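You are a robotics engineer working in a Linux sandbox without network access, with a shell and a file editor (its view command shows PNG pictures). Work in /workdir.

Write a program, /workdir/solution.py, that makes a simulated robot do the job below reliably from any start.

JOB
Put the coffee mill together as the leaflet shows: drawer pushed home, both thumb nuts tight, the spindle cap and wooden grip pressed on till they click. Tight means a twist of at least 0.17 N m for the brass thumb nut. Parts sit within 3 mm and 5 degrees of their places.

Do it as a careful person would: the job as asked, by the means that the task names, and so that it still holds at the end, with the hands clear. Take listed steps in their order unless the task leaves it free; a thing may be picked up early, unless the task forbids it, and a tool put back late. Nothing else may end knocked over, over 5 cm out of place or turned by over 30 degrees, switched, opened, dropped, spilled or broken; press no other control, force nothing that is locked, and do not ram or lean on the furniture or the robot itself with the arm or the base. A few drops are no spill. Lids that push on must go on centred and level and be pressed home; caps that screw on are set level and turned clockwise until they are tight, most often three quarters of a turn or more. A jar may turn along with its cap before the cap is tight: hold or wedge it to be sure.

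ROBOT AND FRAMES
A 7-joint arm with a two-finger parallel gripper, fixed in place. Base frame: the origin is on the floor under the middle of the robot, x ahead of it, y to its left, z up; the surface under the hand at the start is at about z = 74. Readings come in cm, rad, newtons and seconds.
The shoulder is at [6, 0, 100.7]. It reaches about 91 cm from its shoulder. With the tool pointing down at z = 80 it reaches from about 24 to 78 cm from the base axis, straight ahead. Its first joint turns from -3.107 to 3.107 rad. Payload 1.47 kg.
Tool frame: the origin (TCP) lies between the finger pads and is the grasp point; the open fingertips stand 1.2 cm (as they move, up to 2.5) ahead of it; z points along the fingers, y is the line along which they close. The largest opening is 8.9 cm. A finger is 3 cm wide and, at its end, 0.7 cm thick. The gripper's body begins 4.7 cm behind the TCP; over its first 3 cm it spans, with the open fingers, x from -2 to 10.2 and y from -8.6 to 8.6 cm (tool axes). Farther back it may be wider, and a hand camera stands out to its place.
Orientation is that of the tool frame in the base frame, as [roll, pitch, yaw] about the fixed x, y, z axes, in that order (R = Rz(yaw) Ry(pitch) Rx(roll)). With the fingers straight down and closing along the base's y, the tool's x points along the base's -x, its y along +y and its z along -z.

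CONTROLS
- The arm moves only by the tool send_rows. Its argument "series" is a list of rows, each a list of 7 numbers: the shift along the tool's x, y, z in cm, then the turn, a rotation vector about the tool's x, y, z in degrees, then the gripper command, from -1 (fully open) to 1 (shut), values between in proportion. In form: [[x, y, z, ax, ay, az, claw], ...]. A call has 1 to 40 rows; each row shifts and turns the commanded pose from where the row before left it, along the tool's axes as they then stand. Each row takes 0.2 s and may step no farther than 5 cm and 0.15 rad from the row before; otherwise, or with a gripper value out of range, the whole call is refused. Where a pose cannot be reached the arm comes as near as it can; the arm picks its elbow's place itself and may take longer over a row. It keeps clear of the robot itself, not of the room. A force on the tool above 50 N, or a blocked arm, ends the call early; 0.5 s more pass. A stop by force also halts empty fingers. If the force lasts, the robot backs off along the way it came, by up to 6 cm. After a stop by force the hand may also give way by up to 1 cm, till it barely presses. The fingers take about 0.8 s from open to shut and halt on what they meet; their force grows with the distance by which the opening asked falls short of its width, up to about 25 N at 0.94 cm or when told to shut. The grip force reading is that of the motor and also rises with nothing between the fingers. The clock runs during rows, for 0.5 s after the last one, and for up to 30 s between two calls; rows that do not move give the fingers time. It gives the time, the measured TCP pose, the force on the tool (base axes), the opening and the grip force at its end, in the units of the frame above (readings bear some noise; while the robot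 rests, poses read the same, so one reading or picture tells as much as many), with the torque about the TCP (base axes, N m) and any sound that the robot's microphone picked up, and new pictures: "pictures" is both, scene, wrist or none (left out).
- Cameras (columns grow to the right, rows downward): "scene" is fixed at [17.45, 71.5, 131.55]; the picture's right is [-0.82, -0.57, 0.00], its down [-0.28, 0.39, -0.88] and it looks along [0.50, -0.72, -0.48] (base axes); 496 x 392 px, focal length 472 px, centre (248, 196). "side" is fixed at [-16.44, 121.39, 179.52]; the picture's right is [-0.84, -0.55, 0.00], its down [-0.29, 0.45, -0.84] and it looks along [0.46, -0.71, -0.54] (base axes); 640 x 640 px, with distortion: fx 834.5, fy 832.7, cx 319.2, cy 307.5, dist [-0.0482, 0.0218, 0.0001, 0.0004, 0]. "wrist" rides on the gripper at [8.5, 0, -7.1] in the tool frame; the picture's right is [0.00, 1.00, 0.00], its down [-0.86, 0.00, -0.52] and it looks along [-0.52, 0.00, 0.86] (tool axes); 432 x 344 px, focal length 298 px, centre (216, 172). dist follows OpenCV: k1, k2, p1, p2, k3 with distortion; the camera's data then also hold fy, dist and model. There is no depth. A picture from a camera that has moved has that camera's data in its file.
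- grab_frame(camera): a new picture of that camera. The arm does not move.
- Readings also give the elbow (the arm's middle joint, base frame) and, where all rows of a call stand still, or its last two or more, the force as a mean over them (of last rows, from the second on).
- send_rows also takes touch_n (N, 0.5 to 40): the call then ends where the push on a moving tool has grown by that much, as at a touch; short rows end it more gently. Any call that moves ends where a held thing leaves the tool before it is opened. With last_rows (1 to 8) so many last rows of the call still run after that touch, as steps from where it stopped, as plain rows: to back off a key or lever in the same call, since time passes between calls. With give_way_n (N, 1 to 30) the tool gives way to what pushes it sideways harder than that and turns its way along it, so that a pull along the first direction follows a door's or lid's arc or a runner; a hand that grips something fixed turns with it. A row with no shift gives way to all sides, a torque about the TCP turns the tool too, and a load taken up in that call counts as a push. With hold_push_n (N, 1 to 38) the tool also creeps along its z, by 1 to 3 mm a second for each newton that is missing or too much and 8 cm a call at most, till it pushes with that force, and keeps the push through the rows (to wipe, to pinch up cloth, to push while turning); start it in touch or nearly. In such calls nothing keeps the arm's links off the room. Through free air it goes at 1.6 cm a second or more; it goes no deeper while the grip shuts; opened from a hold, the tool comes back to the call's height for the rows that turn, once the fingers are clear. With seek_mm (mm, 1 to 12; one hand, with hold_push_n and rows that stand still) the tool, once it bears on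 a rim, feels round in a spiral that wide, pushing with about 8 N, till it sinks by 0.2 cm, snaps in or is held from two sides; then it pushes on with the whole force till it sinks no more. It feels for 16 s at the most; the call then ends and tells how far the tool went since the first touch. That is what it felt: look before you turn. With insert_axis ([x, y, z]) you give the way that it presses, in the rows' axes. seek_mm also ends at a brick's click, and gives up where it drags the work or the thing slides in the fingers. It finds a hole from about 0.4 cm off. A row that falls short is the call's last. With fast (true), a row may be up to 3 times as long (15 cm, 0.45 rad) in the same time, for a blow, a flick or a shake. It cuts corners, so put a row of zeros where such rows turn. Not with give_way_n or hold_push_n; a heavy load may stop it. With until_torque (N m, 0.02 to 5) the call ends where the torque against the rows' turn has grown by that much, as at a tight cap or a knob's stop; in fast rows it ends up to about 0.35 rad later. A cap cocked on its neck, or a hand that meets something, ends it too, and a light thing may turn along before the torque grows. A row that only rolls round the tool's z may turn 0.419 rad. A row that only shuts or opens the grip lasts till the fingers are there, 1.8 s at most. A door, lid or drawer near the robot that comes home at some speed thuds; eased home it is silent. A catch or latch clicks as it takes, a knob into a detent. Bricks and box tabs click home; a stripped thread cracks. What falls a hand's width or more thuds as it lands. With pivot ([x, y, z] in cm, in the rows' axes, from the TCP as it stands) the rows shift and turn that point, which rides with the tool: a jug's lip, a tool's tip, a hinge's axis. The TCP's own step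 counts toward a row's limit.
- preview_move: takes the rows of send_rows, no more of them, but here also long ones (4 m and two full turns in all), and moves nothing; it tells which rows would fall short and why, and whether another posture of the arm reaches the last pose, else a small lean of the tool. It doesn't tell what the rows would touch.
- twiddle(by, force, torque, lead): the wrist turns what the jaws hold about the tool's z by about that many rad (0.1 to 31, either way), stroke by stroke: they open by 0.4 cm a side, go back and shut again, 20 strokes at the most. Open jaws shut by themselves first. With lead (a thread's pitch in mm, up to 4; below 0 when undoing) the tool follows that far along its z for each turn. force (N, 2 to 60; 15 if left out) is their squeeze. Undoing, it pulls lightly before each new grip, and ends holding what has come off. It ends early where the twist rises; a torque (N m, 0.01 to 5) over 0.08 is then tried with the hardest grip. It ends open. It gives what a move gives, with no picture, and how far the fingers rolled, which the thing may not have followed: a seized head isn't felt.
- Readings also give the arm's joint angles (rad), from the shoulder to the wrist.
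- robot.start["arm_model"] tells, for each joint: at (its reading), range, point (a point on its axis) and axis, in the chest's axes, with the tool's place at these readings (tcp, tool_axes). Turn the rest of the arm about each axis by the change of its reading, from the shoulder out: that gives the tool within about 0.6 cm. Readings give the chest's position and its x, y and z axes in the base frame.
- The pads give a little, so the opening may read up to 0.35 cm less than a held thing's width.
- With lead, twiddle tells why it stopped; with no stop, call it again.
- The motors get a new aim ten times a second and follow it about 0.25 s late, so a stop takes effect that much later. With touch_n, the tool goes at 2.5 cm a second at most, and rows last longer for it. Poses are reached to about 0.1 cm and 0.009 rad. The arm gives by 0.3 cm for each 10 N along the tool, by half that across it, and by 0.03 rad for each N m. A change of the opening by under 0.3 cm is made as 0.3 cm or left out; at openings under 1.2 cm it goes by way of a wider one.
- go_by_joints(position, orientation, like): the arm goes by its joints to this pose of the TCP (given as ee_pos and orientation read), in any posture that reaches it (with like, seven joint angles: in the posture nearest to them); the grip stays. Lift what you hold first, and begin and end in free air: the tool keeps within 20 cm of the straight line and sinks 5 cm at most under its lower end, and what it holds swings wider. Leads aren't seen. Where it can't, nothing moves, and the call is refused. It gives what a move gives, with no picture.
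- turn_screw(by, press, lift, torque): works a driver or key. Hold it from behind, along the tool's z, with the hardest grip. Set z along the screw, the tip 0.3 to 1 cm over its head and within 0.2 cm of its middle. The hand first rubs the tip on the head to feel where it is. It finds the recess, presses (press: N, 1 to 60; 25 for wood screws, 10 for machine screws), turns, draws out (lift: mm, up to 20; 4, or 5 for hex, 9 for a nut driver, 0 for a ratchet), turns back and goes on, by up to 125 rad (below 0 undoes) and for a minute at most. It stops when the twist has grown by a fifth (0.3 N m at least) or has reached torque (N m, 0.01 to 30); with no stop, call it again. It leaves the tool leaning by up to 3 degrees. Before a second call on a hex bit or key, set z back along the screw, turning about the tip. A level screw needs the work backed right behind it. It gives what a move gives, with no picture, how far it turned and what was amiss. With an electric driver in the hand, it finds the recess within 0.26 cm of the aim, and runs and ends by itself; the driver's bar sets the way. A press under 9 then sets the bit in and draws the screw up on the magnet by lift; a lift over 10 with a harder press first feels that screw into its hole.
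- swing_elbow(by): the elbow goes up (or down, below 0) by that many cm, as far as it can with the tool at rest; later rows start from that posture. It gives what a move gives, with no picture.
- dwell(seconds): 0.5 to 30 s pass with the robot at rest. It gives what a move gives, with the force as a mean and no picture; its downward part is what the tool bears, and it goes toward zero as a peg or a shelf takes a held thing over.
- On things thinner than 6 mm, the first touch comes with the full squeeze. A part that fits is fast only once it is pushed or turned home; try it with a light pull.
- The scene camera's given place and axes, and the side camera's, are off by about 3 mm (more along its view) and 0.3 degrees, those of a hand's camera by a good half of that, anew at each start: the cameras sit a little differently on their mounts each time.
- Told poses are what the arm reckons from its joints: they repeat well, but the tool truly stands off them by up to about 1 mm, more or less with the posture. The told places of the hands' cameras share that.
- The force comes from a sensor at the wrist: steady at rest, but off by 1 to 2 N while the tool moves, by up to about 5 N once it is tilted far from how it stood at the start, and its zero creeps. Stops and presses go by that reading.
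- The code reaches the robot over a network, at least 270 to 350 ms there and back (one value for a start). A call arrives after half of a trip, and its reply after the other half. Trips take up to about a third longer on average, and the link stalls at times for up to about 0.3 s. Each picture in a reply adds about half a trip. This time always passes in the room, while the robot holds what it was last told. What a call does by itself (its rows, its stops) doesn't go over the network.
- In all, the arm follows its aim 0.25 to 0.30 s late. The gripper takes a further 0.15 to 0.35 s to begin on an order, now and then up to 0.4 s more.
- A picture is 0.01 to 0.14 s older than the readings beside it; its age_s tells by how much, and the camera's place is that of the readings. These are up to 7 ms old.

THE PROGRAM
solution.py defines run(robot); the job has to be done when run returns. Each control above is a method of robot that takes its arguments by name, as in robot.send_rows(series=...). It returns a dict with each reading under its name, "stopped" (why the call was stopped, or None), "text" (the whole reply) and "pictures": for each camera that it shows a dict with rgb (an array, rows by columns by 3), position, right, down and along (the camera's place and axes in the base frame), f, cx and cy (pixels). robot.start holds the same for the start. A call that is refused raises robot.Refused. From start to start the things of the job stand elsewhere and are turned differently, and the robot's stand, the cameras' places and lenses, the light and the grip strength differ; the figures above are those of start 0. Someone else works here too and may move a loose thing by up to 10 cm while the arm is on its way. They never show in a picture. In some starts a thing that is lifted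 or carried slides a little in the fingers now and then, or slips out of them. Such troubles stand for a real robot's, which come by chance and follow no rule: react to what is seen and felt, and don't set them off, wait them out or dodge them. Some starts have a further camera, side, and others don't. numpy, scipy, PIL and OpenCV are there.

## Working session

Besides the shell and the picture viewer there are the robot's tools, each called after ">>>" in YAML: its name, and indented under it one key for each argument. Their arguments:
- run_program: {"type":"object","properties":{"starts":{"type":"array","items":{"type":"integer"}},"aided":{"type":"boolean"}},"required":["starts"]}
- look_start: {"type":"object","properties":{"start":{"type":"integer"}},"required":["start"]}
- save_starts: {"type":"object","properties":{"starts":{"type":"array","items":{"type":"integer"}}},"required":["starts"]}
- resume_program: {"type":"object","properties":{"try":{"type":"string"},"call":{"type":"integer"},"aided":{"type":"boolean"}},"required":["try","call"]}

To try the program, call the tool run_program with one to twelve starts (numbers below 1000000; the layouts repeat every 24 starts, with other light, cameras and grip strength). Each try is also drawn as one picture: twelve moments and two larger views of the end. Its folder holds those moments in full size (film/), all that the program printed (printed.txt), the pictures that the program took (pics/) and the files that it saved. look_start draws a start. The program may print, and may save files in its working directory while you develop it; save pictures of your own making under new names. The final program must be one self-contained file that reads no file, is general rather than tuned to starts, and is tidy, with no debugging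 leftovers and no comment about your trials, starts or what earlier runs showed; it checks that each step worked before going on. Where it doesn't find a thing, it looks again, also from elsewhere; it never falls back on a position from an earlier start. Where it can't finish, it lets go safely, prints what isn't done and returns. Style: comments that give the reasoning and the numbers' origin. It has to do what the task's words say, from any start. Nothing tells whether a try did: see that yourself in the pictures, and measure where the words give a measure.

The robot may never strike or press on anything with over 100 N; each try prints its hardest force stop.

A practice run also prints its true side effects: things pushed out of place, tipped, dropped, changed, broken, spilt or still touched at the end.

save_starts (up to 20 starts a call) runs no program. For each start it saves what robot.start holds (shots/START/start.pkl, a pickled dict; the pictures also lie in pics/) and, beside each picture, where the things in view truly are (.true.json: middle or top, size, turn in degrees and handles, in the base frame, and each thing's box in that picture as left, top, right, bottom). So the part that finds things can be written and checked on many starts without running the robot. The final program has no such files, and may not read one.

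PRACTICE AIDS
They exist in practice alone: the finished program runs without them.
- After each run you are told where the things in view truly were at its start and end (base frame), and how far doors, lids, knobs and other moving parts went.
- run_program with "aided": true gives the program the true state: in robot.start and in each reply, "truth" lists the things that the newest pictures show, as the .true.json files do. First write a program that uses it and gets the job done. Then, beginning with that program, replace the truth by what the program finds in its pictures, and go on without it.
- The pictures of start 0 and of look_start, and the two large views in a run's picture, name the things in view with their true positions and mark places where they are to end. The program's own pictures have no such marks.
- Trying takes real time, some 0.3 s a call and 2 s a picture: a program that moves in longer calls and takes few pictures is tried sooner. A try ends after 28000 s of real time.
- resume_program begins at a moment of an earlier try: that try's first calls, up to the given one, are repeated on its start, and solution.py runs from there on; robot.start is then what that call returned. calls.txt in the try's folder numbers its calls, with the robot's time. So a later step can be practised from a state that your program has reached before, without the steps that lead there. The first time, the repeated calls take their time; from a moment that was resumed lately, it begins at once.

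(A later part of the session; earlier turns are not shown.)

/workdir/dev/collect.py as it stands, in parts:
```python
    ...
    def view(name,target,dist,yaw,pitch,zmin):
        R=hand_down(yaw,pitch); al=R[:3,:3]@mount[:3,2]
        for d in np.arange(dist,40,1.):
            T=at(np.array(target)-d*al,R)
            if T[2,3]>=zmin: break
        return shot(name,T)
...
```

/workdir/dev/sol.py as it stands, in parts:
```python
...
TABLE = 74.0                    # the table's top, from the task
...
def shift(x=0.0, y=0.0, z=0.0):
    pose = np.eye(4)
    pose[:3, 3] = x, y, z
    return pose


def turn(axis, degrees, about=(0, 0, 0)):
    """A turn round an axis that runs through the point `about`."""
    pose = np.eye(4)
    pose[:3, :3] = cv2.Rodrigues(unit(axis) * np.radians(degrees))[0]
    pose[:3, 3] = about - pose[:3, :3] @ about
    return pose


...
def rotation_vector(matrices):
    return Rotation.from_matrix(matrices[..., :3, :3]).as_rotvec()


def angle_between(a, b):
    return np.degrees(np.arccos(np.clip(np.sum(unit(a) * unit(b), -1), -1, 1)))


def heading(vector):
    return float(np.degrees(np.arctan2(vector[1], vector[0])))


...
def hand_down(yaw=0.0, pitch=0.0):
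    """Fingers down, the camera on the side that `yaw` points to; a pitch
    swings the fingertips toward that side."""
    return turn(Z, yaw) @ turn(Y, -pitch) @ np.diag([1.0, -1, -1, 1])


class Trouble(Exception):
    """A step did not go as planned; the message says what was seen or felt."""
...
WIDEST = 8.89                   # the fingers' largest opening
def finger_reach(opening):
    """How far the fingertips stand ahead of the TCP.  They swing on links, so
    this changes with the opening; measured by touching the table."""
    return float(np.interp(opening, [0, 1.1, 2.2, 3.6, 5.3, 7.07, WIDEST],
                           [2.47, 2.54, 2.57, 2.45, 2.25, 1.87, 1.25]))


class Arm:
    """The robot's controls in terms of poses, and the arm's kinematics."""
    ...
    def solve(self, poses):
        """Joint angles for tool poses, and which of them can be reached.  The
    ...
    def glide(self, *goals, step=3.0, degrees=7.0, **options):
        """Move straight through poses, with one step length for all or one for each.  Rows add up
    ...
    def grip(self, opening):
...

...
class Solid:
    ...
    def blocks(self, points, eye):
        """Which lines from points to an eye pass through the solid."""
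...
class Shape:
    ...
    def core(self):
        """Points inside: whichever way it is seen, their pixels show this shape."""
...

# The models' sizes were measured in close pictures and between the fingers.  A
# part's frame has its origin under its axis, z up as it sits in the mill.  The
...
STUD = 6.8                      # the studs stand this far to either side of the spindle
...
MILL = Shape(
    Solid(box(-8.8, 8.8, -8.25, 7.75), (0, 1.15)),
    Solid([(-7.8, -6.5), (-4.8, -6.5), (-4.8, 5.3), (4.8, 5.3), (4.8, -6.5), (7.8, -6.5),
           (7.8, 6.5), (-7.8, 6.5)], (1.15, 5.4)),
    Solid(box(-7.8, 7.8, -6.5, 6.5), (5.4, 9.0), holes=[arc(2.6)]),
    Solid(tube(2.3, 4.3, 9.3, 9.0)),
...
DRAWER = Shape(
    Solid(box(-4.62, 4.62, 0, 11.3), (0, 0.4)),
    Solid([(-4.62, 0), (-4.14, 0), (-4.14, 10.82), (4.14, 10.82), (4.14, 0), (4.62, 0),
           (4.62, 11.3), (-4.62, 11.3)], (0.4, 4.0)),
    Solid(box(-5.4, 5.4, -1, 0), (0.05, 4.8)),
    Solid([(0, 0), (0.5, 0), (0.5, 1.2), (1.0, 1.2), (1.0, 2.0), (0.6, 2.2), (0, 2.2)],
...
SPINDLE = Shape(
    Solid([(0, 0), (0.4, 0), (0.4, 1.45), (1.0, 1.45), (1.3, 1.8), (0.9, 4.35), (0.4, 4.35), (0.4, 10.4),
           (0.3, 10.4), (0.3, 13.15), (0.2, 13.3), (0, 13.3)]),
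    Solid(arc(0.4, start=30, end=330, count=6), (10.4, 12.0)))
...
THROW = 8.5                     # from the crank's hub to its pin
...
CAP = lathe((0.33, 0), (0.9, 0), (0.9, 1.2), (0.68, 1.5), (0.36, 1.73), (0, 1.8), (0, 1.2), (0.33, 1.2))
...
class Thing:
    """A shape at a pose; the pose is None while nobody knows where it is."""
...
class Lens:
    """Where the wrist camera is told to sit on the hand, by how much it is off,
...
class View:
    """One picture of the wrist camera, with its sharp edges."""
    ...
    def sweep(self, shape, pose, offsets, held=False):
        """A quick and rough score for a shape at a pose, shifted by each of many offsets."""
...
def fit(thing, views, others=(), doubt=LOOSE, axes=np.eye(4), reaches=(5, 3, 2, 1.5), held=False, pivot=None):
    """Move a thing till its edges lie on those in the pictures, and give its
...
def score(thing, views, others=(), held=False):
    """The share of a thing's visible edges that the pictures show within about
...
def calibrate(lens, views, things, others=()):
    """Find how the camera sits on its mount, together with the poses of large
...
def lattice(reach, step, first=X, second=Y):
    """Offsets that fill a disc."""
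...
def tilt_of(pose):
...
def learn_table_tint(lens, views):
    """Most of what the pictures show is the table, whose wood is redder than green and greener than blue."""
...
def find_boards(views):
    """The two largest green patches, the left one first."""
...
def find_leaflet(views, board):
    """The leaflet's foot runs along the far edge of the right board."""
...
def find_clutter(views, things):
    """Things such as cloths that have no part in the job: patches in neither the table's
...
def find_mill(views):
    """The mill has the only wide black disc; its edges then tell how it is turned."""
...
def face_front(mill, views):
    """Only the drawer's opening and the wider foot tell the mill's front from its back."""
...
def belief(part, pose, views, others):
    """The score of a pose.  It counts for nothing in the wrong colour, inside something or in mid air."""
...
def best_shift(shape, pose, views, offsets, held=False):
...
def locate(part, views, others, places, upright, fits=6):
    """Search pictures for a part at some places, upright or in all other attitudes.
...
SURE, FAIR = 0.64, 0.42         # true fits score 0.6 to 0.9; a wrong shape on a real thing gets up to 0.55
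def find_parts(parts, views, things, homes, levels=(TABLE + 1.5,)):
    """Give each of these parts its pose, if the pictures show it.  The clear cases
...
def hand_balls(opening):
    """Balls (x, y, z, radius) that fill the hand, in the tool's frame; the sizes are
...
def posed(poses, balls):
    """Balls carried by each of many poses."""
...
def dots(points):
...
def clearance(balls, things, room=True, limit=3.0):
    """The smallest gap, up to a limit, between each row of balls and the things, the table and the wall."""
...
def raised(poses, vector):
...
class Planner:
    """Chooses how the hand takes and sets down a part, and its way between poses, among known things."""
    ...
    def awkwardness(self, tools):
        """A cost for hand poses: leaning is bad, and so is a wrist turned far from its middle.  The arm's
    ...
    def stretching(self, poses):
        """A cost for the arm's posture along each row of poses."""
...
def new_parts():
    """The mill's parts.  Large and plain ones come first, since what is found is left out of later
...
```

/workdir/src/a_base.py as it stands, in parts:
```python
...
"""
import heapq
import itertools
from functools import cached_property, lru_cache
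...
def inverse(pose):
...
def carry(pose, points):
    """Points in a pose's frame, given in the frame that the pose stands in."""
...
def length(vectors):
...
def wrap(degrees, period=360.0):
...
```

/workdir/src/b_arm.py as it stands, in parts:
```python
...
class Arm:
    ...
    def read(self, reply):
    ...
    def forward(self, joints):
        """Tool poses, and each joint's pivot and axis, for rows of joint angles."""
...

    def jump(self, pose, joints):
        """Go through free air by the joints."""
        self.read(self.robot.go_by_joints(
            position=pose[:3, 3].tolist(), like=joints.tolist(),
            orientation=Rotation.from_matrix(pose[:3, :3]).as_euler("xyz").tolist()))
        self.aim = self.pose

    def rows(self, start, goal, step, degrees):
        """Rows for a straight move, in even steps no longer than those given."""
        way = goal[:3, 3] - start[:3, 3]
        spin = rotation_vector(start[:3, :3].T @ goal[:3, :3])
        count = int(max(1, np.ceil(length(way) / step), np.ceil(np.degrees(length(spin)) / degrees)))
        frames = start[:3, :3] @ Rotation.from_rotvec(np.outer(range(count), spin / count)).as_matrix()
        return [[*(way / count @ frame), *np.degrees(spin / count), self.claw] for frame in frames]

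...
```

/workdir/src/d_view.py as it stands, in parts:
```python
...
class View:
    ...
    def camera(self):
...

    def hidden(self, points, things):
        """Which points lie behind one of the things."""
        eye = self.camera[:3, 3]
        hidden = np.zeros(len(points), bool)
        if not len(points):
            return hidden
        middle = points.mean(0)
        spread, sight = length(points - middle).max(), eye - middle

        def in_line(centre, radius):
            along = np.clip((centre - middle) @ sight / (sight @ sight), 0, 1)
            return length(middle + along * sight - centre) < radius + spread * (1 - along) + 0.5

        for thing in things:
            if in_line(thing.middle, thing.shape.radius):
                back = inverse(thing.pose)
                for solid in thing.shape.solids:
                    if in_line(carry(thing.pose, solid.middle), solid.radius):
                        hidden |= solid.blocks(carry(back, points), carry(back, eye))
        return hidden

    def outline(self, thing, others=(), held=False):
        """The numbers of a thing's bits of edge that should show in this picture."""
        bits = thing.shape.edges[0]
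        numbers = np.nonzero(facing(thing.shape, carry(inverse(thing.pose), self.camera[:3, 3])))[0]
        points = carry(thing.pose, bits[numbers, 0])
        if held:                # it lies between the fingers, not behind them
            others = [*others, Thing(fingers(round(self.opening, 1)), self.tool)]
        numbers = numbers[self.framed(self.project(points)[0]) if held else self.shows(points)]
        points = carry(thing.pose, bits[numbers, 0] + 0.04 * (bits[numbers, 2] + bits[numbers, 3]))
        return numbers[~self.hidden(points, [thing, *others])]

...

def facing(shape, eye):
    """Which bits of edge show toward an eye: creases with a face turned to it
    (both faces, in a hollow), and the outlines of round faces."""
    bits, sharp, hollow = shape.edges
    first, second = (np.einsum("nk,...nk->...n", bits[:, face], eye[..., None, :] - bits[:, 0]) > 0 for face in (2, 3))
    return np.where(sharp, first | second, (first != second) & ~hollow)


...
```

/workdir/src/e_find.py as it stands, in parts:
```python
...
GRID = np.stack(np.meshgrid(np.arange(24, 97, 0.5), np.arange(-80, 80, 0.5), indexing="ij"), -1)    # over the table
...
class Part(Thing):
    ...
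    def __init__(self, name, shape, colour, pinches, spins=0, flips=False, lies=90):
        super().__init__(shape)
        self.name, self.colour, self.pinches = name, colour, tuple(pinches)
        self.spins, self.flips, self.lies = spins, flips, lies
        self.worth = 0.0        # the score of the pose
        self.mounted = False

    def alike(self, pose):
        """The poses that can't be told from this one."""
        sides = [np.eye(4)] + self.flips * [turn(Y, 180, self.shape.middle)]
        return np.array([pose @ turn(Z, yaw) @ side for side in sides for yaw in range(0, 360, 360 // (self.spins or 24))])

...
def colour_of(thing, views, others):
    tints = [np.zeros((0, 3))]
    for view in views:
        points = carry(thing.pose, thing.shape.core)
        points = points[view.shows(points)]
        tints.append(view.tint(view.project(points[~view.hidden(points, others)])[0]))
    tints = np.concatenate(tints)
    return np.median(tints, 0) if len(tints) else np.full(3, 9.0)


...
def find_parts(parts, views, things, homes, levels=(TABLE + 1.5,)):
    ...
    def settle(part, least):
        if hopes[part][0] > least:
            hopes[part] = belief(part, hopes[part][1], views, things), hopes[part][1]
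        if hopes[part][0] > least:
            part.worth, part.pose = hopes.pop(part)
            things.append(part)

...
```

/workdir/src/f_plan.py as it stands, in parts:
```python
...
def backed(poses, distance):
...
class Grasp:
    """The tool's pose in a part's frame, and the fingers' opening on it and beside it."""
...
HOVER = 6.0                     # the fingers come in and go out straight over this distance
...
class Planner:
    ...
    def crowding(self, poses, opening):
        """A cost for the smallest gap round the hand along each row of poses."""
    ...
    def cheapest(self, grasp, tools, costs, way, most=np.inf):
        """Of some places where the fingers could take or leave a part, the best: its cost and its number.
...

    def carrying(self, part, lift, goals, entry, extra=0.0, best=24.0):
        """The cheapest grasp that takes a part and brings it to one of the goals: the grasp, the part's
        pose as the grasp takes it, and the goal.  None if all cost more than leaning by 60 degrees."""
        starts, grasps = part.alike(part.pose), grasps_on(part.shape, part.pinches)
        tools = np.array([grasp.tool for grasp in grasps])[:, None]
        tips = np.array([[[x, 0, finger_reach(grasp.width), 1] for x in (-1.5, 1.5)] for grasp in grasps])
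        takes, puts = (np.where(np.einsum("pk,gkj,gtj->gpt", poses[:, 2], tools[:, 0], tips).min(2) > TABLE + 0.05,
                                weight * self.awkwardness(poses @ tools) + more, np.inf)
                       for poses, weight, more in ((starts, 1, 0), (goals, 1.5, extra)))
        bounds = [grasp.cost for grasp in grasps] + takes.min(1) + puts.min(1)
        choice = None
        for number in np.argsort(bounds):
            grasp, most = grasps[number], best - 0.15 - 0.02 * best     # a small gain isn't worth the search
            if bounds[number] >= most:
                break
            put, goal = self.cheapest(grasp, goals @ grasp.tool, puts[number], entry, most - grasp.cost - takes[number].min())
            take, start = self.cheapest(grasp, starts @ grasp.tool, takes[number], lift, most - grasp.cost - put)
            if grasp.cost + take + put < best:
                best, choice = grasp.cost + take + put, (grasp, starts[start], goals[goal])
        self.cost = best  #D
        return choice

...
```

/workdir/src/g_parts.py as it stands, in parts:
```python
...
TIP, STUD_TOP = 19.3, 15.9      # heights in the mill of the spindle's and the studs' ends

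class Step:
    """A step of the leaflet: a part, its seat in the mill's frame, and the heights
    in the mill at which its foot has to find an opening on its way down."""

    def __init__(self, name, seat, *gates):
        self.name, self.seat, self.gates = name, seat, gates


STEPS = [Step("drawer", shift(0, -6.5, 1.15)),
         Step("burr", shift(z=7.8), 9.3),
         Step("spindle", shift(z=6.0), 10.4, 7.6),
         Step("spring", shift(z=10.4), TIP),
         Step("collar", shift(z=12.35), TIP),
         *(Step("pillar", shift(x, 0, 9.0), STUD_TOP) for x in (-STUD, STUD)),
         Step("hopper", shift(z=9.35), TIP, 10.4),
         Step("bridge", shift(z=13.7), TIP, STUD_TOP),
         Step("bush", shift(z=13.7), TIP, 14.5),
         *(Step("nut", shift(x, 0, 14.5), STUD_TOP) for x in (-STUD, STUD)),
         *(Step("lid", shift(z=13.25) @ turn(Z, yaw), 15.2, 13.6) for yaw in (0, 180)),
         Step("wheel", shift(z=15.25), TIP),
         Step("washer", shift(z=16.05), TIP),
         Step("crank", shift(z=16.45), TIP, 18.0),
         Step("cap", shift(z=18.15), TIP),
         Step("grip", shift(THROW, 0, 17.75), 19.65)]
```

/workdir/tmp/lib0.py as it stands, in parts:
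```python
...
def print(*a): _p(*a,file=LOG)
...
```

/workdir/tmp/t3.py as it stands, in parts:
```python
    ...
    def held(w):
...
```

```bash
cd /workdir
python - <<'E'
s=open('src/d_view.py').read()
a=s.index('    def hidden(self'); b=s.index('    def outline(self')
s=s[:a]+s[b:]
s=s.replace("return numbers[~self.hidden(points, [thing, *others])]","return numbers[~hidden(points, self.camera[:3, 3], [thing, *others])]")
s=s.replace('''def facing(shape, eye):''','''def hidden(points, eye, things):
    """Which points lie behind one of the things."""
    behind = np.zeros(len(points), bool)
    if not len(points):
        return behind
    middle = points.mean(0)
    spread, sight = length(points - middle).max(), eye - middle

    def in_line(centre, radius):
        along = np.clip((centre - middle) @ sight / (sight @ sight), 0, 1)
        return length(middle + along * sight - centre) < radius + spread * (1 - along) + 0.5

    for thing in things:
        if in_line(thing.middle, thing.shape.radius):
            back = inverse(thing.pose)
            for solid in thing.shape.solids:
                if in_line(carry(thing.pose, solid.middle), solid.radius):
                    behind |= solid.blocks(carry(back, points), carry(back, eye))
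    return behind


def facing(shape, eye):''')
open('src/d_view.py','w').write(s)
s=open('src/e_find.py').read()
s=s.replace("points[~view.hidden(points, others)]","points[~hidden(points, view.camera[:3, 3], others)]")
s=s.replace("        self.mounted = False\n","        self.seat = None        # its place in the mill's frame, once it is on the mill\n")
open('src/e_find.py','w').write(s)
s=open('src/a_base.py').read().replace("import heapq\n","")
open('src/a_base.py','w').write(s)

s=open('src/b_arm.py').read()
a=s.index('    def jump('); b=s.index('    def rows(')
s=s[:a]+'''    def jump(self, goal):
        """Go through free air, straight in the joints.  A swing of over 0.8 rad is
        split, since the tool has to keep within 20 cm of a straight line."""
        count = int(np.abs(goal - self.joints)[:6].max() / 0.8) + 1
        for joints in np.linspace(self.joints, goal, count + 1)[1:]:
            pose = self.forward(joints)[0][0]
            self.read(self.robot.go_by_joints(
                position=pose[:3, 3].tolist(), like=joints.tolist(),
                orientation=Rotation.from_matrix(pose[:3, :3]).as_euler("xyz").tolist()))
            self.aim = self.pose
            self.asked = pose  #D
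            if self.stopped:
                return False
        return True

'''+s[b:]
open('src/b_arm.py','w').write(s)
E
grep -n "mounted" src/*.py; grep -rhi "stopped" runs/0[012]*/log.txt | head -5; grep -rhoE "(the call|stopped|the tool|what|a touch)[^\[]{10,90}" runs/0[012]*/log.txt | sed 's/[0-9.]\+/N/g' | sort | uniq -c | sort -rn | head -20
```

```text
in t 43.1 p [72.06 -5.57 85.43] rpy [179.79   0.11 -81.88] F [-0.3, -0.6, 0.7] M [0.03, -0.02, 0.02] open 6.4 0.3 stopped in row 24: the force on the tool changed by as much as was asked; t []
in t 12.9 p [66.28 -8.68 83.98] rpy [-179.97    0.    -90.93] F [-0.3, 0.0, 0.6] M [-0.01, -0.07, -0.02] open 5.79 0.1 stopped in row 16: the force on the tool changed by as much as was asked; t []
up t 45.2 p [ 45.13 -13.03  93.35] rpy [179.97  -0.11  -8.48] F [-0.1, 0.3, -0.7] M [-0.04, -0.02, 0.0] open 5.41 0.1 stopped in row 3: the held thing left the tool; the commanded pose is now t []
  foot at 83.17 t 49.7 p [68.88 -6.41 87.25] rpy [179.79  -0.11   0.  ] F [-0.3, 0.2, -1.0] M [-0.03, -0.02, 0.0] open 4.21 27.5 stopped in row 6: the force on the tool changed by as much as was asked; th []
  foot at 83.34 t 78.7 p [68.93 -6.4  92.86] rpy [-179.97   -0.11   -2.81] F [0.5, 0.5, 0.8] M [-0.04, -0.07, 0.0] open 0.75 27.4 stopped in row 13: the force on the tool changed by as much as was asked; t []
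     32 stopped in row N: the force on the tool changed by as much as was asked; th 
     31 stopped in row N: the force on the tool changed by as much as was asked; t 
      2 stopped in row N: the torque grew by the amount asked; the commanded pose is now the measured one
      2 stopped in row N: the torque grew by the amount asked; the commanded pose i 
      1 the tool went since the first touch: 
      1 stopped: the twist at the wrist rose to the torque asked for
      1 stopped: the grip shut on nothing
      1 stopped in row N: the torque grew by the amount asked; the commanded pose is now the measured on
      1 stopped in row N: the torque grew by the amount asked; the commanded pose  
      1 stopped in row N: the held thing left the tool; the commanded pose is now t 
      1 stopped in row N: the force on the tool passed its limit at N N (the read 
      1 stopped in row N: it sank and bears again, or is held from two sides; the commanded pose is now t
```

```bash
cd /workdir; grep -rhE "LOST|left the|leav|slid|heard" runs/0[012]*/log.txt runs/0[012]*/printed.txt | cut -c1-420 | head -14; grep -rh "twiddle" runs/0[012]*/log.txt | cut -c1-500 | head -4
```

```text
up t 45.2 p [ 45.13 -13.03  93.35] rpy [179.97  -0.11  -8.48] F [-0.1, 0.3, -0.7] M [-0.04, -0.02, 0.0] open 5.41 0.1 stopped in row 3: the held thing left the tool; the commanded pose is now t []
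LOST t 266.9 p [63.72 19.16 79.8 ] rpy [-179.91  -49.9   -24.29] F [-0.8, -0.2, -1.0] M [-0.09, -0.15, 0.07] open 0.0 22.5  ['stops so far: 2, the hardest at 50 N']
LOST t 828.6 p [73.19 -7.22 96.16] rpy [179.39 -16.62  -2.06] F [-1.1, 2.8, 26.3] M [-0.15, 0.27, -0.19] open 1.52 27.3  []
slide t 1033.9 p [65.68 -6.28 91.08] rpy [179.79   0.    -2.98] F [-2.0, -0.1, 2.5] M [-0.14, 0.08, 0.0] open 1.41 28.0  []
press 30 top 93.76 t 1101.9 p [69.23 -6.47 96.23] rpy [179.51  -1.49  -3.21] F [-5.5, -0.1, 29.7] M [-0.09, 0.23, -0.02] open 0.0 21.9  ['mean force: [-5.41, -0.05, 29.01]', 'heard: snap', 'stops so far: 1, the hardest at 52 N']
press 10 top 95.14 t 1162.5 p [ 67.87 -15.47  97.61] rpy [179.97  -0.57  -2.92] F [0.2, 0.6, 9.9] M [-0.1, 0.13, 0.02] open 0.0 21.0  ['mean force: [0.2, 0.74, 8.71]', 'heard: snap', 'stops so far: 1, the hardest at 52 N']
STOP stopped in row 9: the held thing left the tool; the commanded pose is now the measured one
drag t 86.6 p [52.95 -6.88 85.17] rpy [179.39   0.    89.5 ] F [3.1, 2.5, 2.4] M [-0.1, -0.01, 0.03] open 3.2 5.3 q [-0.14  0.17 -0.01  2.2   0.01  0.77 -1.71] stopped in row 9: the held thing left the tool; the commanded pose is now the measured one ['stopped in row 9: the held thing left the tool; the commanded pose is now the measured one']
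STOP stopped in row 3: the held thing left the tool; the commanded pose is now the measured one
up t 96.1 p [51.09 -6.46 93.32] rpy [-179.91    1.89   -0.57] F [-0.2, 0.0, -0.5] M [0.0, -0.01, -0.01] open 0.0 22.4 q [-0.01  0.01 -0.13  2.12  0.    1.04 -0.13] stopped in row 3: the held thing left the tool; the commanded pose is now the measured one ['stopped in row 3: the held thing left the tool; the commanded pose is now the measured one']
twiddle t 383.0 p [ 68.45 -13.25  92.41] rpy [-179.97   -0.11  176.93] F [0.5, 0.2, 0.4] M [-0.03, 0.07, 0.0] open 3.68 0.1  ['mean force: [0.36, 0.2, 0.29]', 'fingers rolled: 14.137', 'strokes: 6']
```

```bash
cd /workdir; cat > src/h_scout.py <<'E'


# ---------------------------------------------------------------- knowing where things are

class Scout:
    """Moves the hand among the things on the table, and keeps track of where they are."""

    def __init__(self, robot):
        self.robot, self.arm = robot, Arm(robot)
        self.lens = Lens(robot.start["pictures"]["wrist"], self.arm.pose)
        self.parts, self.boards, self.others = new_parts(), [], []
        self.mill = Thing(MILL)
        self.held = self.grasp = self.hold = None   # the part in the fingers, their grasp, its pose in the tool's frame

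    def things(self, *but):
        return [thing for thing in (*self.boards, self.mill, *self.others, *self.parts)
                if thing.pose is not None and thing is not self.held and thing not in but]

    def planner(self, *but):
        return Planner(self.arm, self.things(*but))

    def look(self):
        return View(self.robot.grab_frame(camera="wrist")["pictures"]["wrist"], self.lens, self.arm.opening)

    def feel(self):
        """Note where the held part now is, and make sure that it is still between the pads."""
        if self.held is None:
            return
        part = self.held
        part.pose = self.arm.pose @ self.hold
        if "left the tool" in self.arm.stopped:
            self.arm.grip(0)    # the fingers close in on it again if it only slid
        if self.arm.opening < 0.25:
            self.held, part.worth = None, 0.0
            raise Trouble(f"the {part.name} slipped out of the fingers")

    def move(self, *goals, **options):
        """Glide, and go on after a stop that only came from a hitch in the grip.  True if nothing was met."""
        for _ in range(4):
            arrived = self.arm.glide(*goals, **options)
            hitch = "left the tool" in self.arm.stopped
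            self.feel()
            if not hitch or len(goals) > 1:
                break
        return arrived

    def travel(self, goal):
        """Go to a pose by a way that is clear of all known things."""
        for _ in range(4):
            balls = hand_balls(round(self.arm.opening, 1))
            if self.held:
                balls = np.r_[balls, dots(carry(self.hold, self.held.shape.skin))]
            route = self.planner().route(goal, balls)
            LOG("route", goal[:3, 3], route and len(route))  #D
            if route is None:
                raise Trouble("there is no clear way for the hand")
            if all(self.arm.jump(joints) for joints in route):
                return self.feel()
            why = self.arm.stopped
            self.feel()
            if "left the tool" not in why:
                break
        raise Trouble(f"the arm was stopped on its way: {why}")

    def aimed(self, attitudes, eyes):
        """Tool poses with these attitudes that bring the camera to these points."""
        tools = np.array(attitudes)
        tools[..., :3, 3] = eyes - tools[..., :3, :3] @ self.lens.mount[:3, 3]
        return tools

    def survey(self):
        """Pictures of the whole table from three arcs round the shoulder.  The camera stays 34 cm
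        above it, where a picture spans 50 cm, and the fingertips 20 cm, above all that stands there."""
        start = raised(self.arm.pose, max(0, 110 - self.arm.pose[2, 3]) * Z)
        if self.mill.pose is None:
            self.arm.jump(self.arm.solve(start)[0][0])      # the elbow may start out low and to one side
        views, sense = [], -1 if self.arm.pose[1, 3] > 0 else 1
        for radius, pitch, span, count in ((44, 22, 54, 5), (60, 28, 54, 8), (76, 45, 49, 8)):
            for bearing in sense * np.linspace(-span, span, count):
                eye = self.arm.shoulder * [1, 1, 0] + radius * turn(Z, bearing)[:3, 0] + 108 * Z
                self.travel(self.aimed(hand_down(bearing, pitch), eye))
                if self.arm.opening < WIDEST - 0.2:
                    self.arm.grip(WIDEST)
                views.append(self.look())
            sense = -sense
        return views

    def look_at(self, thing, count=2, distance=None, views=()):
        """Add to some pictures of a thing till there are so many, from directions well apart.
        At the usual distance the thing fills the picture's middle, just beyond the fingertips."""
        views, distance = list(views), distance or 15 + 0.7 * thing.shape.size
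        points = carry(thing.pose, thing.shape.core[:16])
        attitudes = np.array([hand_down(yaw, pitch) for yaw in range(0, 360, 20) for pitch in (-12, 0, 15, 30, 45)] * 4)
        sights, farther = (attitudes @ self.lens.mount)[:, :3, 2], np.repeat([0, 3, 7, 13], len(attitudes) // 4)
        eyes = thing.middle - (distance + farther[:, None]) * sights
        tools, planner = self.aimed(attitudes, eyes), self.planner()
        costs = 0.15 * planner.awkwardness(tools) + farther / 3
        free = np.isfinite(costs) & (clearance(posed(tools, hand_balls(WIDEST)), planner.things, limit=2.1) > 2)
        eyes, sights, tools, costs = eyes[free], sights[free], tools[free], costs[free]
        if not len(tools):
            raise Trouble("the camera can't get near enough")
        joints = self.arm.solve(tools)[0]
        costs += planner.stretching(tools[:, None])
        checked = np.zeros(len(tools), bool)
        while len(views) < count:
            effort = 0.6 * np.abs(joints - self.arm.joints).max(1)
            for view in views:
                effort += 8 * np.maximum(0, 1 - angle_between(sights, thing.middle - view.camera[:3, 3]) / 50)
            while not checked[best := np.argmin(costs + effort)]:
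                checked[best] = True
                costs[best] += 6 * hidden(points, eyes[best], self.things(thing)).mean()
            if not np.isfinite(costs[best]):
                raise Trouble("the camera can't get near enough")
            self.travel(tools[best])
            if self.arm.opening < WIDEST - 0.2:
                self.arm.grip(WIDEST)
            views.append(self.look())
        return views

    def take_stock(self):
        """Find all that is on the table, and learn the camera's errors on the way."""
        views = self.survey()
        learn_table_tint(self.lens, views)
        self.boards, self.mill = find_boards(views), find_mill(views)
        calibrate(self.lens, views, [*self.boards, self.mill], [self.mill])
        self.others = [find_leaflet(views, self.boards[1])]
        self.others += find_clutter(views, [self.mill, *self.others])
        find_parts(self.parts, views, self.things(), [board.middle for board in self.boards])
        close = self.look_at(self.mill, 5, 23)
        face_front(self.mill, close)
        calibrate(self.lens, views + close, [*self.boards, self.mill], self.things(*self.boards))
        face_front(self.mill, close)
        LOG("lens", self.lens.error[:3, 3], np.degrees(rotation_vector(self.lens.error)), "missing", [p.name for p in self.parts if p.pose is None])  #D
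        SHOW("mill", close, [self.mill], self.things())  #D

    def place_mill(self, pose):
        """What is on the mill goes along with it."""
        for part in self.parts:
            if part.seat is not None:
                part.pose = pose @ inverse(self.mill.pose) @ part.pose
        self.mill.pose = pose

    def refit_mill(self, views, doubt=0.3, reaches=(4, 2.5, 2, 1.5)):
        mill = Thing(MILL, self.mill.pose)
        worth = fit(mill, views, self.things(self.mill) + [self.held] * bool(self.held),
                    (doubt, doubt, 0.001, 0.001, 0.001, 10 * doubt), reaches=reaches)
        LOG("mill", round(worth, 2), "moved", mill.pose[:2, 3] - self.mill.pose[:2, 3], round(heading(mill.pose[:3, 0]) - heading(self.mill.pose[:3, 0]), 1))  #D
        if worth > FAIR:
            self.place_mill(mill.pose)
        return worth > FAIR

    def search_mill(self, views, reach, swing):
        """Look for the mill within some distance and angle of where it was."""
        offsets = lattice(reach, 0.3)
        self.place_mill(max((best_shift(MILL, self.mill.pose @ turn(Z, yaw), views, offsets)
                             for yaw in range(-swing, swing + 1, 2)), key=first)[1])
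        return self.refit_mill(views, 1.0, (8, 5, 3, 2))

    def check_mill(self):
        """Make sure of where the mill stands; it may have been pushed, or moved by someone."""
        if not self.refit_mill(self.look_at(self.mill, 2, 26), 1.0, (8, 5, 3, 2)):
            self.search_mill(self.look_at(self.mill, 3, 36), 12, 44)
            if not self.refit_mill(self.look_at(self.mill, 2, 26), 1.0, (8, 5, 3, 2)):
                raise Trouble("the mill is not where it was")

    def confirm(self, part, views):
        """Fit a loose part afresh in close pictures.  From afar, a small one that lies may pass for upright."""
        others, guess = self.things(part), Thing(part.shape, part.pose)
        fit(guess, views, others, (1, 1, 0.5, 15, 15, 15), reaches=(8, 5, 3, 2, 1.5))
        found = [(belief(part, guess.pose, views, others), guess.pose)]
        if found[0][0] < (0.8 if part.shape.size < 2.5 else SURE):
            place = np.array([*part.middle[:2], carry(part.pose, part.shape.skin)[:, 2].min() + 0.9])
            found += [locate(part, views, others, [place], upright, 4) for upright in (True, False)]
        part.worth, pose = max(found, key=first)
        LOG("confirm", part.name, [round(f[0], 2) for f in found], pose is not None and (carry(pose, part.shape.middle), round(tilt_of(pose))))  #D
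        SHOW("confirm_" + part.name, views, [Thing(part.shape, pose)], others)  #D
        part.pose = pose if part.worth > FAIR else None
        return part.pose is not None

    def search_near(self, part, place):
        spot = Thing(CAP, shift(*place[:2], TABLE + 1))
        find_parts([part], self.look_at(spot, 4, 32), self.things(), [place])

    def search_on_mill(self, part, place):
        """A part may lie on the mill at any height, so the search starts from each spot where a small ball would rest."""
        if length((place - self.mill.middle)[:2]) > 25:
            return
        spots = self.mill.pose[:3, 3] + lattice(9, 1.2 + 0.8 * part.shape.size)
        columns = spots[:, None] + np.arange(17, 0, -0.4)[:, None] * Z
        gaps = clearance(dots(columns.reshape(-1, 3))[:, None], self.things(), limit=0.6).reshape(len(spots), -1)
        spots = columns[np.arange(len(spots)), np.argmax(gaps < 0.5, 1)] + 0.6 * Z
        views = self.look_at(Thing(CAP, self.mill.pose @ shift(z=11)), 4, 22)
        worth, pose = max((locate(part, views, self.things(), spots, upright, 12) for upright in (True, False)), key=first)
        part.pose = pose if worth > FAIR else None

    def search_table(self, part, place):
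        find_parts([part], self.survey(), self.things(), [place, *(board.middle for board in self.boards)])

    def find(self, part):
        """Get close pictures of a loose part.  If it isn't where it was, look ever farther round for it."""
        place = part.middle if part.pose is not None else np.mean([board.middle for board in self.boards], 0)
        if not part.worth:      # it has fallen from where it was last known
            part.pose = None
        for search in (None, self.search_near, self.search_on_mill, self.search_table):
            if search:
                LOG("search", part.name, search.__name__, place)  #D
                search(part, place)
            if part.pose is not None and self.confirm(part, views := self.look_at(part)):
                return views
        raise Trouble(f"the {part.name} is nowhere to be seen")
E
```

```text
(no output)
```

```bash
cd /workdir; python - <<'E'
s=open('src/h_scout.py').read()
s=s.replace("""            self.held, part.worth = None, 0.0
""","""            self.held = None
            part.lose()
""")
s=s.replace("""        part.worth, pose = max(found, key=first)
""","""        worth, pose = max(found, key=first)
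""").replace("""        part.pose = pose if part.worth > FAIR else None
        return part.pose is not None
""","""        part.pose = pose if worth > FAIR else None
        return worth > FAIR
""").replace("""        place = part.middle if part.pose is not None else np.mean([board.middle for board in self.boards], 0)
        if not part.worth:      # it has fallen from where it was last known
            part.pose = None
        for search in (None, self.search_near, self.search_on_mill, self.search_table):
            if search:
                LOG("search", part.name, search.__name__, place)  #D
                search(part, place)
""","""        if part.pose is not None:
            part.last = part.middle
        for search in (None, self.search_near, self.search_on_mill, self.search_table):
            if search and part.last is not None or search == self.search_table:
                LOG("search", part.name, search.__name__, part.last)  #D
                search(part)
""").replace("""    def search_near(self, part, place):
        spot = Thing(CAP, shift(*place[:2], TABLE + 1))
        find_parts([part], self.look_at(spot, 4, 32), self.things(), [place])
""","""    def search_near(self, part):
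        spot = Thing(CAP, shift(*part.last[:2], TABLE + 1))
        find_parts([part], self.look_at(spot, 4, 32), self.things(), [part.last])
""").replace("search_on_mill(self, part, place)","search_on_mill(self, part)").replace("if length((place - self.mill.middle)[:2]) > 25","if length((part.last - self.mill.middle)[:2]) > 25").replace("""    def search_table(self, part, place):
        find_parts([part], self.survey(), self.things(), [place, *(board.middle for board in self.boards)])
""","""    def search_table(self, part):
        find_parts([part], self.survey(), self.things(), [thing.middle for thing in (*self.boards, self.mill)])
""")
open('src/h_scout.py','w').write(s)
s=open('src/e_find.py').read()
s=s.replace("""        self.worth = 0.0        # the score of the pose
""","""        self.last = None        # where it was last known to be
""").replace("""    def alike(self, pose):""","""    def lose(self):
        self.last, self.pose, self.seat = self.middle, None, None

    def alike(self, pose):""").replace("""            part.worth, part.pose = hopes.pop(part)
""","""            part.pose = hopes.pop(part)[1]
""")
open('src/e_find.py','w').write(s)
E
cat > src/i_handle.py <<'E'


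# ---------------------------------------------------------------- handling things

TOUCH = 4.0                     # N; the force reading wanders by 1 to 2 N while the tool moves
LIFT = 3.0                      # frees a part from the boards' pegs and from the spindle's holder


class Handler(Scout):
    """Takes parts, sets them down, and shifts the mill."""

    def push(self, goal, step=0.1, force=TOUCH):
        """Move till something is met.  A stop may be mere noise, so a second push has to confirm it."""
        for attempt in range(5):
            start = self.arm.pose
            if self.move(goal, step=step, touch_n=force):
                return True
            if attempt and length(self.arm.pose[:3, 3] - start[:3, 3]) < 0.08:
                break
            step = min(step, 0.15)
        return length(self.arm.pose[:3, 3] - goal[:3, 3]) < 0.08

    def take(self, part, grasp, start, views, lift):
        """Close the fingers on a part, lift it, and look how it sits in them."""
        arm, part.pose = self.arm, start
        arm.grip(grasp.opening)
        self.travel(backed(start @ grasp.tool, HOVER))
        view, others = self.look(), self.things(part)
        before, seen = score(part, views, others), len(view.outline(part, others)) > 30
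        fit(part, views + [view], others, (0.3, 0.3, 0.2, 3, 3, 3 if part.spins else 0.001), start, reaches=(3, 2, 1.5))
        LOG("take", part.name, round(before, 2), round(score(part, [view], others), 2), seen, part.middle - carry(start, part.shape.middle))  #D
        SHOW("take_" + part.name, [view], [part], others)  #D
        if seen and score(part, [view], others) < 0.4 * before:
            raise Trouble(f"the {part.name} is no longer where it was seen")
        tool = part.pose @ grasp.tool
        if not (self.push(backed(tool, 1.2), 0.5) and self.push(tool, 0.2)) and length(arm.pose[:3, 3] - tool[:3, 3]) > 0.25:
            self.move(backed(arm.aim, HOVER))
            raise Trouble(f"the fingers met something on their way to the {part.name}")
        arm.grip(0)
        LOG("grip", arm.opening, grasp.width, (inverse(tool) @ arm.pose)[:3, 3])  #D
        if abs(arm.opening - grasp.width) > 0.35:
            width = arm.opening
            self.release(max(grasp.opening, width + 0.6))
            raise Trouble(f"the fingers closed to {width:.1f} cm on the {part.name}, not to {grasp.width:.1f}")
        # The pads centre the part between them; along them it stays where it was.
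        self.held, self.grasp, part.seat = part, grasp, None
        self.hold = shift(*(inverse(arm.pose) @ tool)[:3, 3] * [1, 0, 1]) @ inverse(grasp.tool)
        if not self.push(raised(arm.aim, lift), 0.5, 12):
            self.release()
            raise Trouble(f"the {part.name} is caught on something")
        self.gauge(self.look())

    def gauge(self, view, known_height=False):
        """Find how the held part sits between the pads.  It can only slide along them and swing
        round the line on which they close; one picture can't tell a slide along its line of
        sight, so of the slides that fit, those straight down are preferred."""
        part, tool = self.held, view.tool
        pinch = carry(self.grasp.tool, (finger_reach(self.grasp.width) - 0.6) * Z)
        level, others = np.eye(4), self.things()
        swivel = 3 if part.spins else 0.5

        def refined(pose, doubt, axes):
            guess = Thing(part.shape, pose)
            return fit(guess, [view], others, doubt, axes, (3, 2, 1.5), True, pinch), guess.pose

        worth, pose = refined(tool @ self.hold, (0.12, 0.12, 0.02 if known_height else 0.1, 1.5, 1.5, swivel), level)
        offsets = lattice(3.5, 0.12, tool[:3, 0], tool[:3, 2])
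        bias = 0.12 * np.sqrt(length(offsets[:, :2]) + (4 if known_height else 0.15) * np.abs(offsets[:, 2]))
        found = []
        for swing in range(-60, 61, 4):
            swung = turn(tool[:3, 1], swing, carry(pose, pinch)) @ pose
            scores = view.sweep(part.shape, swung, offsets, True) - bias - 0.001 * abs(swing)
            found.append((scores.max(), shift(*offsets[scores.argmax()]) @ swung))
        slid = max((refined(guess, (0.15, 0.15, 0.1 if known_height else 0.6, 3, 3, swivel), level)
                    for _, guess in sorted(found, key=first)[-3:]), key=first)
        if slid[0] > worth + 0.1:
            worth, pose = slid
        change = inverse(tool) @ pose @ inverse(self.hold)
        LOG("gauge", part.name, round(worth, 2), round(slid[0], 2), carry(pose, pinch) - carry(tool @ self.hold, pinch), np.degrees(rotation_vector(change)), self.arm.opening)  #D
        self.hold, part.pose = inverse(tool) @ pose, pose
        SHOW("gauge_" + part.name, [view], [part], others, True)  #D
        return worth

    def release(self, opening=None):
        """Open the fingers and draw them straight back."""
        self.held = None
        self.arm.grip(opening or self.grasp.opening)
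        self.move(backed(self.arm.aim, 1.5), step=0.5)
        self.move(backed(self.arm.aim, HOVER - 1.5))

    def rests(self, part, reserved):
        """Poses in which a part could stand or lie on a free spot of the table, each with a cost.
        Upright is best; a part that has to lie is easiest to take with its top toward the robot."""
        spots = np.c_[GRID[::4, ::4].reshape(-1, 2), np.full(GRID[::4, ::4, 0].size, TABLE + 0.5)]
        away = length((spots - self.arm.shoulder)[:, :2])
        spots = spots[(away > 34) & (away < 58) & (spots[:, 0] > 33)]
        room = clearance(dots(spots)[:, None], self.things(part) + reserved, False, part.shape.radius + 6)
        spot = spots[np.argmax(8 * room - length(spots - part.middle) + 30 * (length((spots - part.middle)[:, :2]) > 4))]
        home = heading(self.arm.shoulder - spot)
        leans = [(Y, 0, 0)] * (part.shape is not SPINDLE) + (
            [(axis, lean, 12 + abs(lean) / 3) for axis in (X, Y) for lean in (-65, -35, 35, 65)] if part.spins
            else [(Y, part.lies, 12)])
        poses, costs = [], []
        for (axis, lean, cost), yaw in itertools.product(leans, range(-180, 180, 20)):
            attitude = turn(Z, home + yaw) @ turn(axis, lean) @ shift(*-part.shape.middle)
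            for pose in part.alike(attitude)[::1 if lean and not part.spins else 99]:
                poses.append(shift(*spot[:2], TABLE - carry(pose, part.shape.skin)[:, 2].min()) @ pose)
                costs.append(cost + (lean and abs(yaw) / 25))
        return np.array(poses), np.array(costs, float)

    def put_down(self, reserved=()):
        """Set the held part down on a free spot."""
        part = self.held
        grasp = Grasp(inverse(self.hold), self.grasp.width, self.grasp.opening)
        poses, costs = self.rests(part, list(reserved))
        planner = self.planner()
        for drop in (0, 0.4, 1.0, 2.0):     # the fingers may reach lower than the part
            tools = raised(poses, drop * Z) @ grasp.tool
            cost, number = planner.cheapest(grasp, tools, costs + planner.awkwardness(tools), LIFT * Z)
            if np.isfinite(cost):
                break
        else:
            raise Trouble(f"there is no place to put the {part.name} down")
        LOG("put_down", part.name, carry(poses[number], part.shape.middle), round(tilt_of(poses[number])), drop, round(cost, 1))  #D
        self.travel(raised(tools[number], (LIFT + 1) * Z))
        self.gauge(self.look())
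        tool = raised(poses[number], drop * Z) @ inverse(self.hold)
        if self.push(raised(tool, 0.7 * Z), 0.4):
            self.push(raised(tool, -0.5 * Z), 0.15)
        self.release()

    def set_aside(self, part, views, reserved=(), lift=LIFT * Z):
        plan = self.planner(part).carrying(part, lift, *self.rests(part, list(reserved)), LIFT * Z, 50)
        if plan is None:
            raise Trouble(f"the fingers can't get at the {part.name}")
        self.take(part, *plan[:2], views, lift)
        self.put_down(reserved)

    def ways_for_mill(self, home, stuck):
        """The best way to slide the mill home: aside from its neighbours, to a spot where it can
        turn, round, and into place.  Gives the way's poses and the parts that are in it."""
        start = np.r_[self.mill.pose[:2, 3], heading(self.mill.pose[:3, 0])]
        end = np.r_[home[:2, 3], start[2] + wrap(heading(home[:3, 0]) - start[2])]
        corners = np.array([[start, start + aside, [*via, start[2]], [*via, end[2]], end] for aside in lattice(3, 1.5)
                            for via in end[:2] + list(itertools.product((3, 0, -3, -6, -9, -12, -15), (0, -2, 2)))])
        ways = np.concatenate([np.linspace(corners[:, leg], corners[:, leg + 1], count, axis=1)
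                               for leg, count in enumerate((3, 8, 13, 6))], 1)
        costs = 0.1 * length(np.diff(corners[..., :2], axis=1)).sum(1)
        cos, sin = np.cos(np.radians(ways[..., 2:])), np.sin(np.radians(ways[..., 2:]))
        blocked = {}
        for thing in self.things(self.mill):
            points = carry(thing.pose, thing.shape.skin)
            points = points[length(points[:, :2] - (start + end)[:2] / 2) < 36]
            if not len(points):
                continue
            x, y = (points[::len(points) // 90 + 1, k] - ways[..., k, None] for k in (0, 1))
            gaps = np.maximum(np.abs(x * cos + y * sin) - 8.8, np.abs(y * cos - x * sin + 0.25) - 8.0).min(-1)
            if thing in self.parts:     # at the end it must leave the fingers room, and the drawer its lane
                lane = np.maximum(np.abs(x * cos + y * sin) - 8, np.abs(y * cos - x * sin + 16) - 9)[:, -1].min(-1)
                blocked[thing] = (gaps.min(1) < np.minimum(1.0, gaps[:, 0] - 0.15)) | (gaps[:, -1] < 1.8) | (lane < 0)
                costs += blocked[thing] * (40 if thing in stuck else 4)
            else:
                costs += 6 * np.maximum(0, np.minimum(0.8, gaps[:, 0]) - gaps.min(1))
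        best = costs.argmin()
        LOG("mill way", corners[best].round(1).tolist(), round(costs[best], 1), [part.name for part in blocked if blocked[part][best]])  #D
        way = [start]
        for corner in corners[best, 1:]:    # the mill twists in the fingers, so it is looked at every 3 cm or 15 degrees
            way += list(np.linspace(way[-1], corner, 1 + int(np.ceil(np.abs((corner - way[-1]) / (3, 3, 15)).max() - 0.1)))[1:])
        return ([shift(x, y, TABLE) @ turn(Z, yaw) for x, y, yaw in way if abs(yaw - start[2]) < 125],
                [part for part in blocked if blocked[part][best]])

    def drag_mill(self, way):
        """Clamp the wall between the mill's well and its front or back, and slide the mill along."""
        arm, planner = self.arm, self.planner(self.mill)
        clamps = np.array([shift(0, side * 4.2, 10.35) @ hand_down(yaw) for side in (1, -1) for yaw in (0, 180)])
        tools = np.array(way) @ clamps[:, None]
        joints, reached = arm.solve(tools)
        wrist = np.unwrap(joints[:, 6].reshape(len(clamps), -1))
        costs = np.abs(wrist).max(1) + planner.crowding(tools, 5.8) + 10 * ~reached.reshape(len(clamps), -1).all(1)
        clamp = clamps[costs.argmin()]
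        arm.grip(5.8)
        self.travel(backed(self.mill.pose @ clamp, HOVER))
        if not (self.refit_mill([self.look()]) and self.push(self.mill.pose @ clamp, 0.4)):
            self.move(backed(arm.aim, HOVER))
            raise Trouble("the fingers did not get into the mill's well")
        arm.grip(0)
        LOG("clamp", arm.opening)  #D
        for goal in way[1:] + way[-1:]:
            grasp = inverse(self.mill.pose) @ arm.aim
            went = arm.glide(goal @ grasp, step=1.0, degrees=5)
            self.place_mill(arm.pose @ inverse(grasp))
            self.mill.pose = shift(*self.mill.pose[:2, 3], TABLE) @ turn(Z, heading(self.mill.pose[:3, 0]))
            if not (self.search_mill([view := self.look()], 1.8, 18) and went):
                break
            SHOW("drag", [view], [self.mill], self.things())  #D
            LOG("drag", self.mill.pose[:2, 3] - goal[:2, 3], round(wrap(heading(self.mill.pose[:3, 0]) - heading(goal[:3, 0]))), "lag", np.degrees(rotation_vector(inverse(self.mill.pose @ clamp) @ arm.pose))[2].round(), arm.opening, arm.force)  #D
        arm.glide(self.mill.pose @ clamp, step=0.5, degrees=5, touch_n=10)      # take the twist out of the grip
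        self.release(6.0)

    def bring_mill(self):
        """Slide the mill to where the arm reaches all round it: between the boards,
        50 cm from the shoulder, with the drawer's opening toward the robot."""
        home = shift(self.arm.shoulder[0] + 50, np.mean([board.middle[1] for board in self.boards]), TABLE) @ turn(Z, -90)
        stuck = []
        for _ in range(14):
            try:
                way, blockers = self.ways_for_mill(home, stuck)
                blockers = [part for part in blockers if part not in stuck]
                if blockers:
                    stuck.append(part := blockers[0])
                    lane = [Thing(DRAWER, home @ shift(0, -y)) for y in (16, 22)]
                    self.set_aside(part, self.find(part), [Thing(MILL, pose) for pose in (*way, home)] + lane)
                    stuck.pop()
                elif length(self.mill.pose[:3, 3] - home[:3, 3]) > 2.2 or angle_between(self.mill.pose[:3, 0], home[:3, 0]) > 8:
                    self.drag_mill(way)
                    self.check_mill()
                    stuck = []
                else:
                    return
            except Trouble as trouble:
                self.recover(trouble)
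        raise Trouble("the mill could not be brought within reach")

    def recover(self, trouble):
        """Get back to empty fingers in free air, with the mill's place known."""
        print("Trying again:", trouble)
        LOG("TROUBLE", trouble)  #D
        try:
            if self.held:
                self.put_down()
        except Trouble as again:
            print("Trying again:", again)
            if self.held:
                self.release()
        self.check_mill()
E
python - <<'E'
s=open('/workdir/src/f_plan.py').read()
s=s.replace("def carrying(self, part, lift, goals, entry, extra=0.0, best=24.0):","def carrying(self, part, lift, goals, extra, entry, best=24.0):")
open('/workdir/src/f_plan.py','w').write(s)
s=open('/workdir/src/g_parts.py').read()
a=s.index('class Step:')
s=s[:a]+'''class Step:
    """A step of the leaflet: a part, its seat in the mill's frame, and its gates.  A gate is a height
    in the mill at which the part's foot has to find an opening, and the thing that it must fit there.
    A part that slides down by itself may be let go `drop` above its seat, and one that needs
    screwing or pressing goes in freely only to `proud` above it."""

    def __init__(self, name, seat, *gates, drop=0.0, proud=0.0):
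        self.name, self.seat, self.gates, self.drop, self.proud = name, seat, gates, drop, proud


ON_TIP, ON_STUD = (TIP, "spindle"), (STUD_TOP, "mill")
STEPS = [Step("drawer", shift(0, -6.5, 1.15)),
         Step("burr", shift(z=7.8), (9.3, "mill")),
         Step("spindle", shift(z=6.0), (10.4, "mill"), (7.6, "mill")),
         Step("spring", shift(z=10.4), ON_TIP, drop=0.5),
         Step("collar", shift(z=12.35), ON_TIP, drop=0.5),
         *(Step("pillar", shift(x, 0, 9.0), ON_STUD) for x in (-STUD, STUD)),
         Step("hopper", shift(z=9.35), (TIP, "mill"), (10.4, "burr")),
         Step("bridge", shift(z=13.7), ON_TIP, ON_STUD),
         Step("bush", shift(z=13.7), ON_TIP, (14.5, "bridge")),
         *(Step("nut", shift(x, 0, 14.5), ON_STUD, proud=0.8) for x in (-STUD, STUD)),
         *(Step("lid", shift(z=13.25) @ turn(Z, yaw), (15.2, "hopper")) for yaw in (0, 180)),
         Step("wheel", shift(z=15.25), ON_TIP, drop=0.5),
         Step("washer", shift(z=16.05), ON_TIP, drop=0.5),
         Step("crank", shift(z=16.45), ON_TIP),
         Step("cap", shift(z=18.15), ON_TIP, proud=0.1),
         Step("grip", shift(THROW, 0, 17.75), (19.65, "crank"), proud=0.1)]
'''
open('/workdir/src/g_parts.py','w').write(s)
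E
```

```text
(no output)
```

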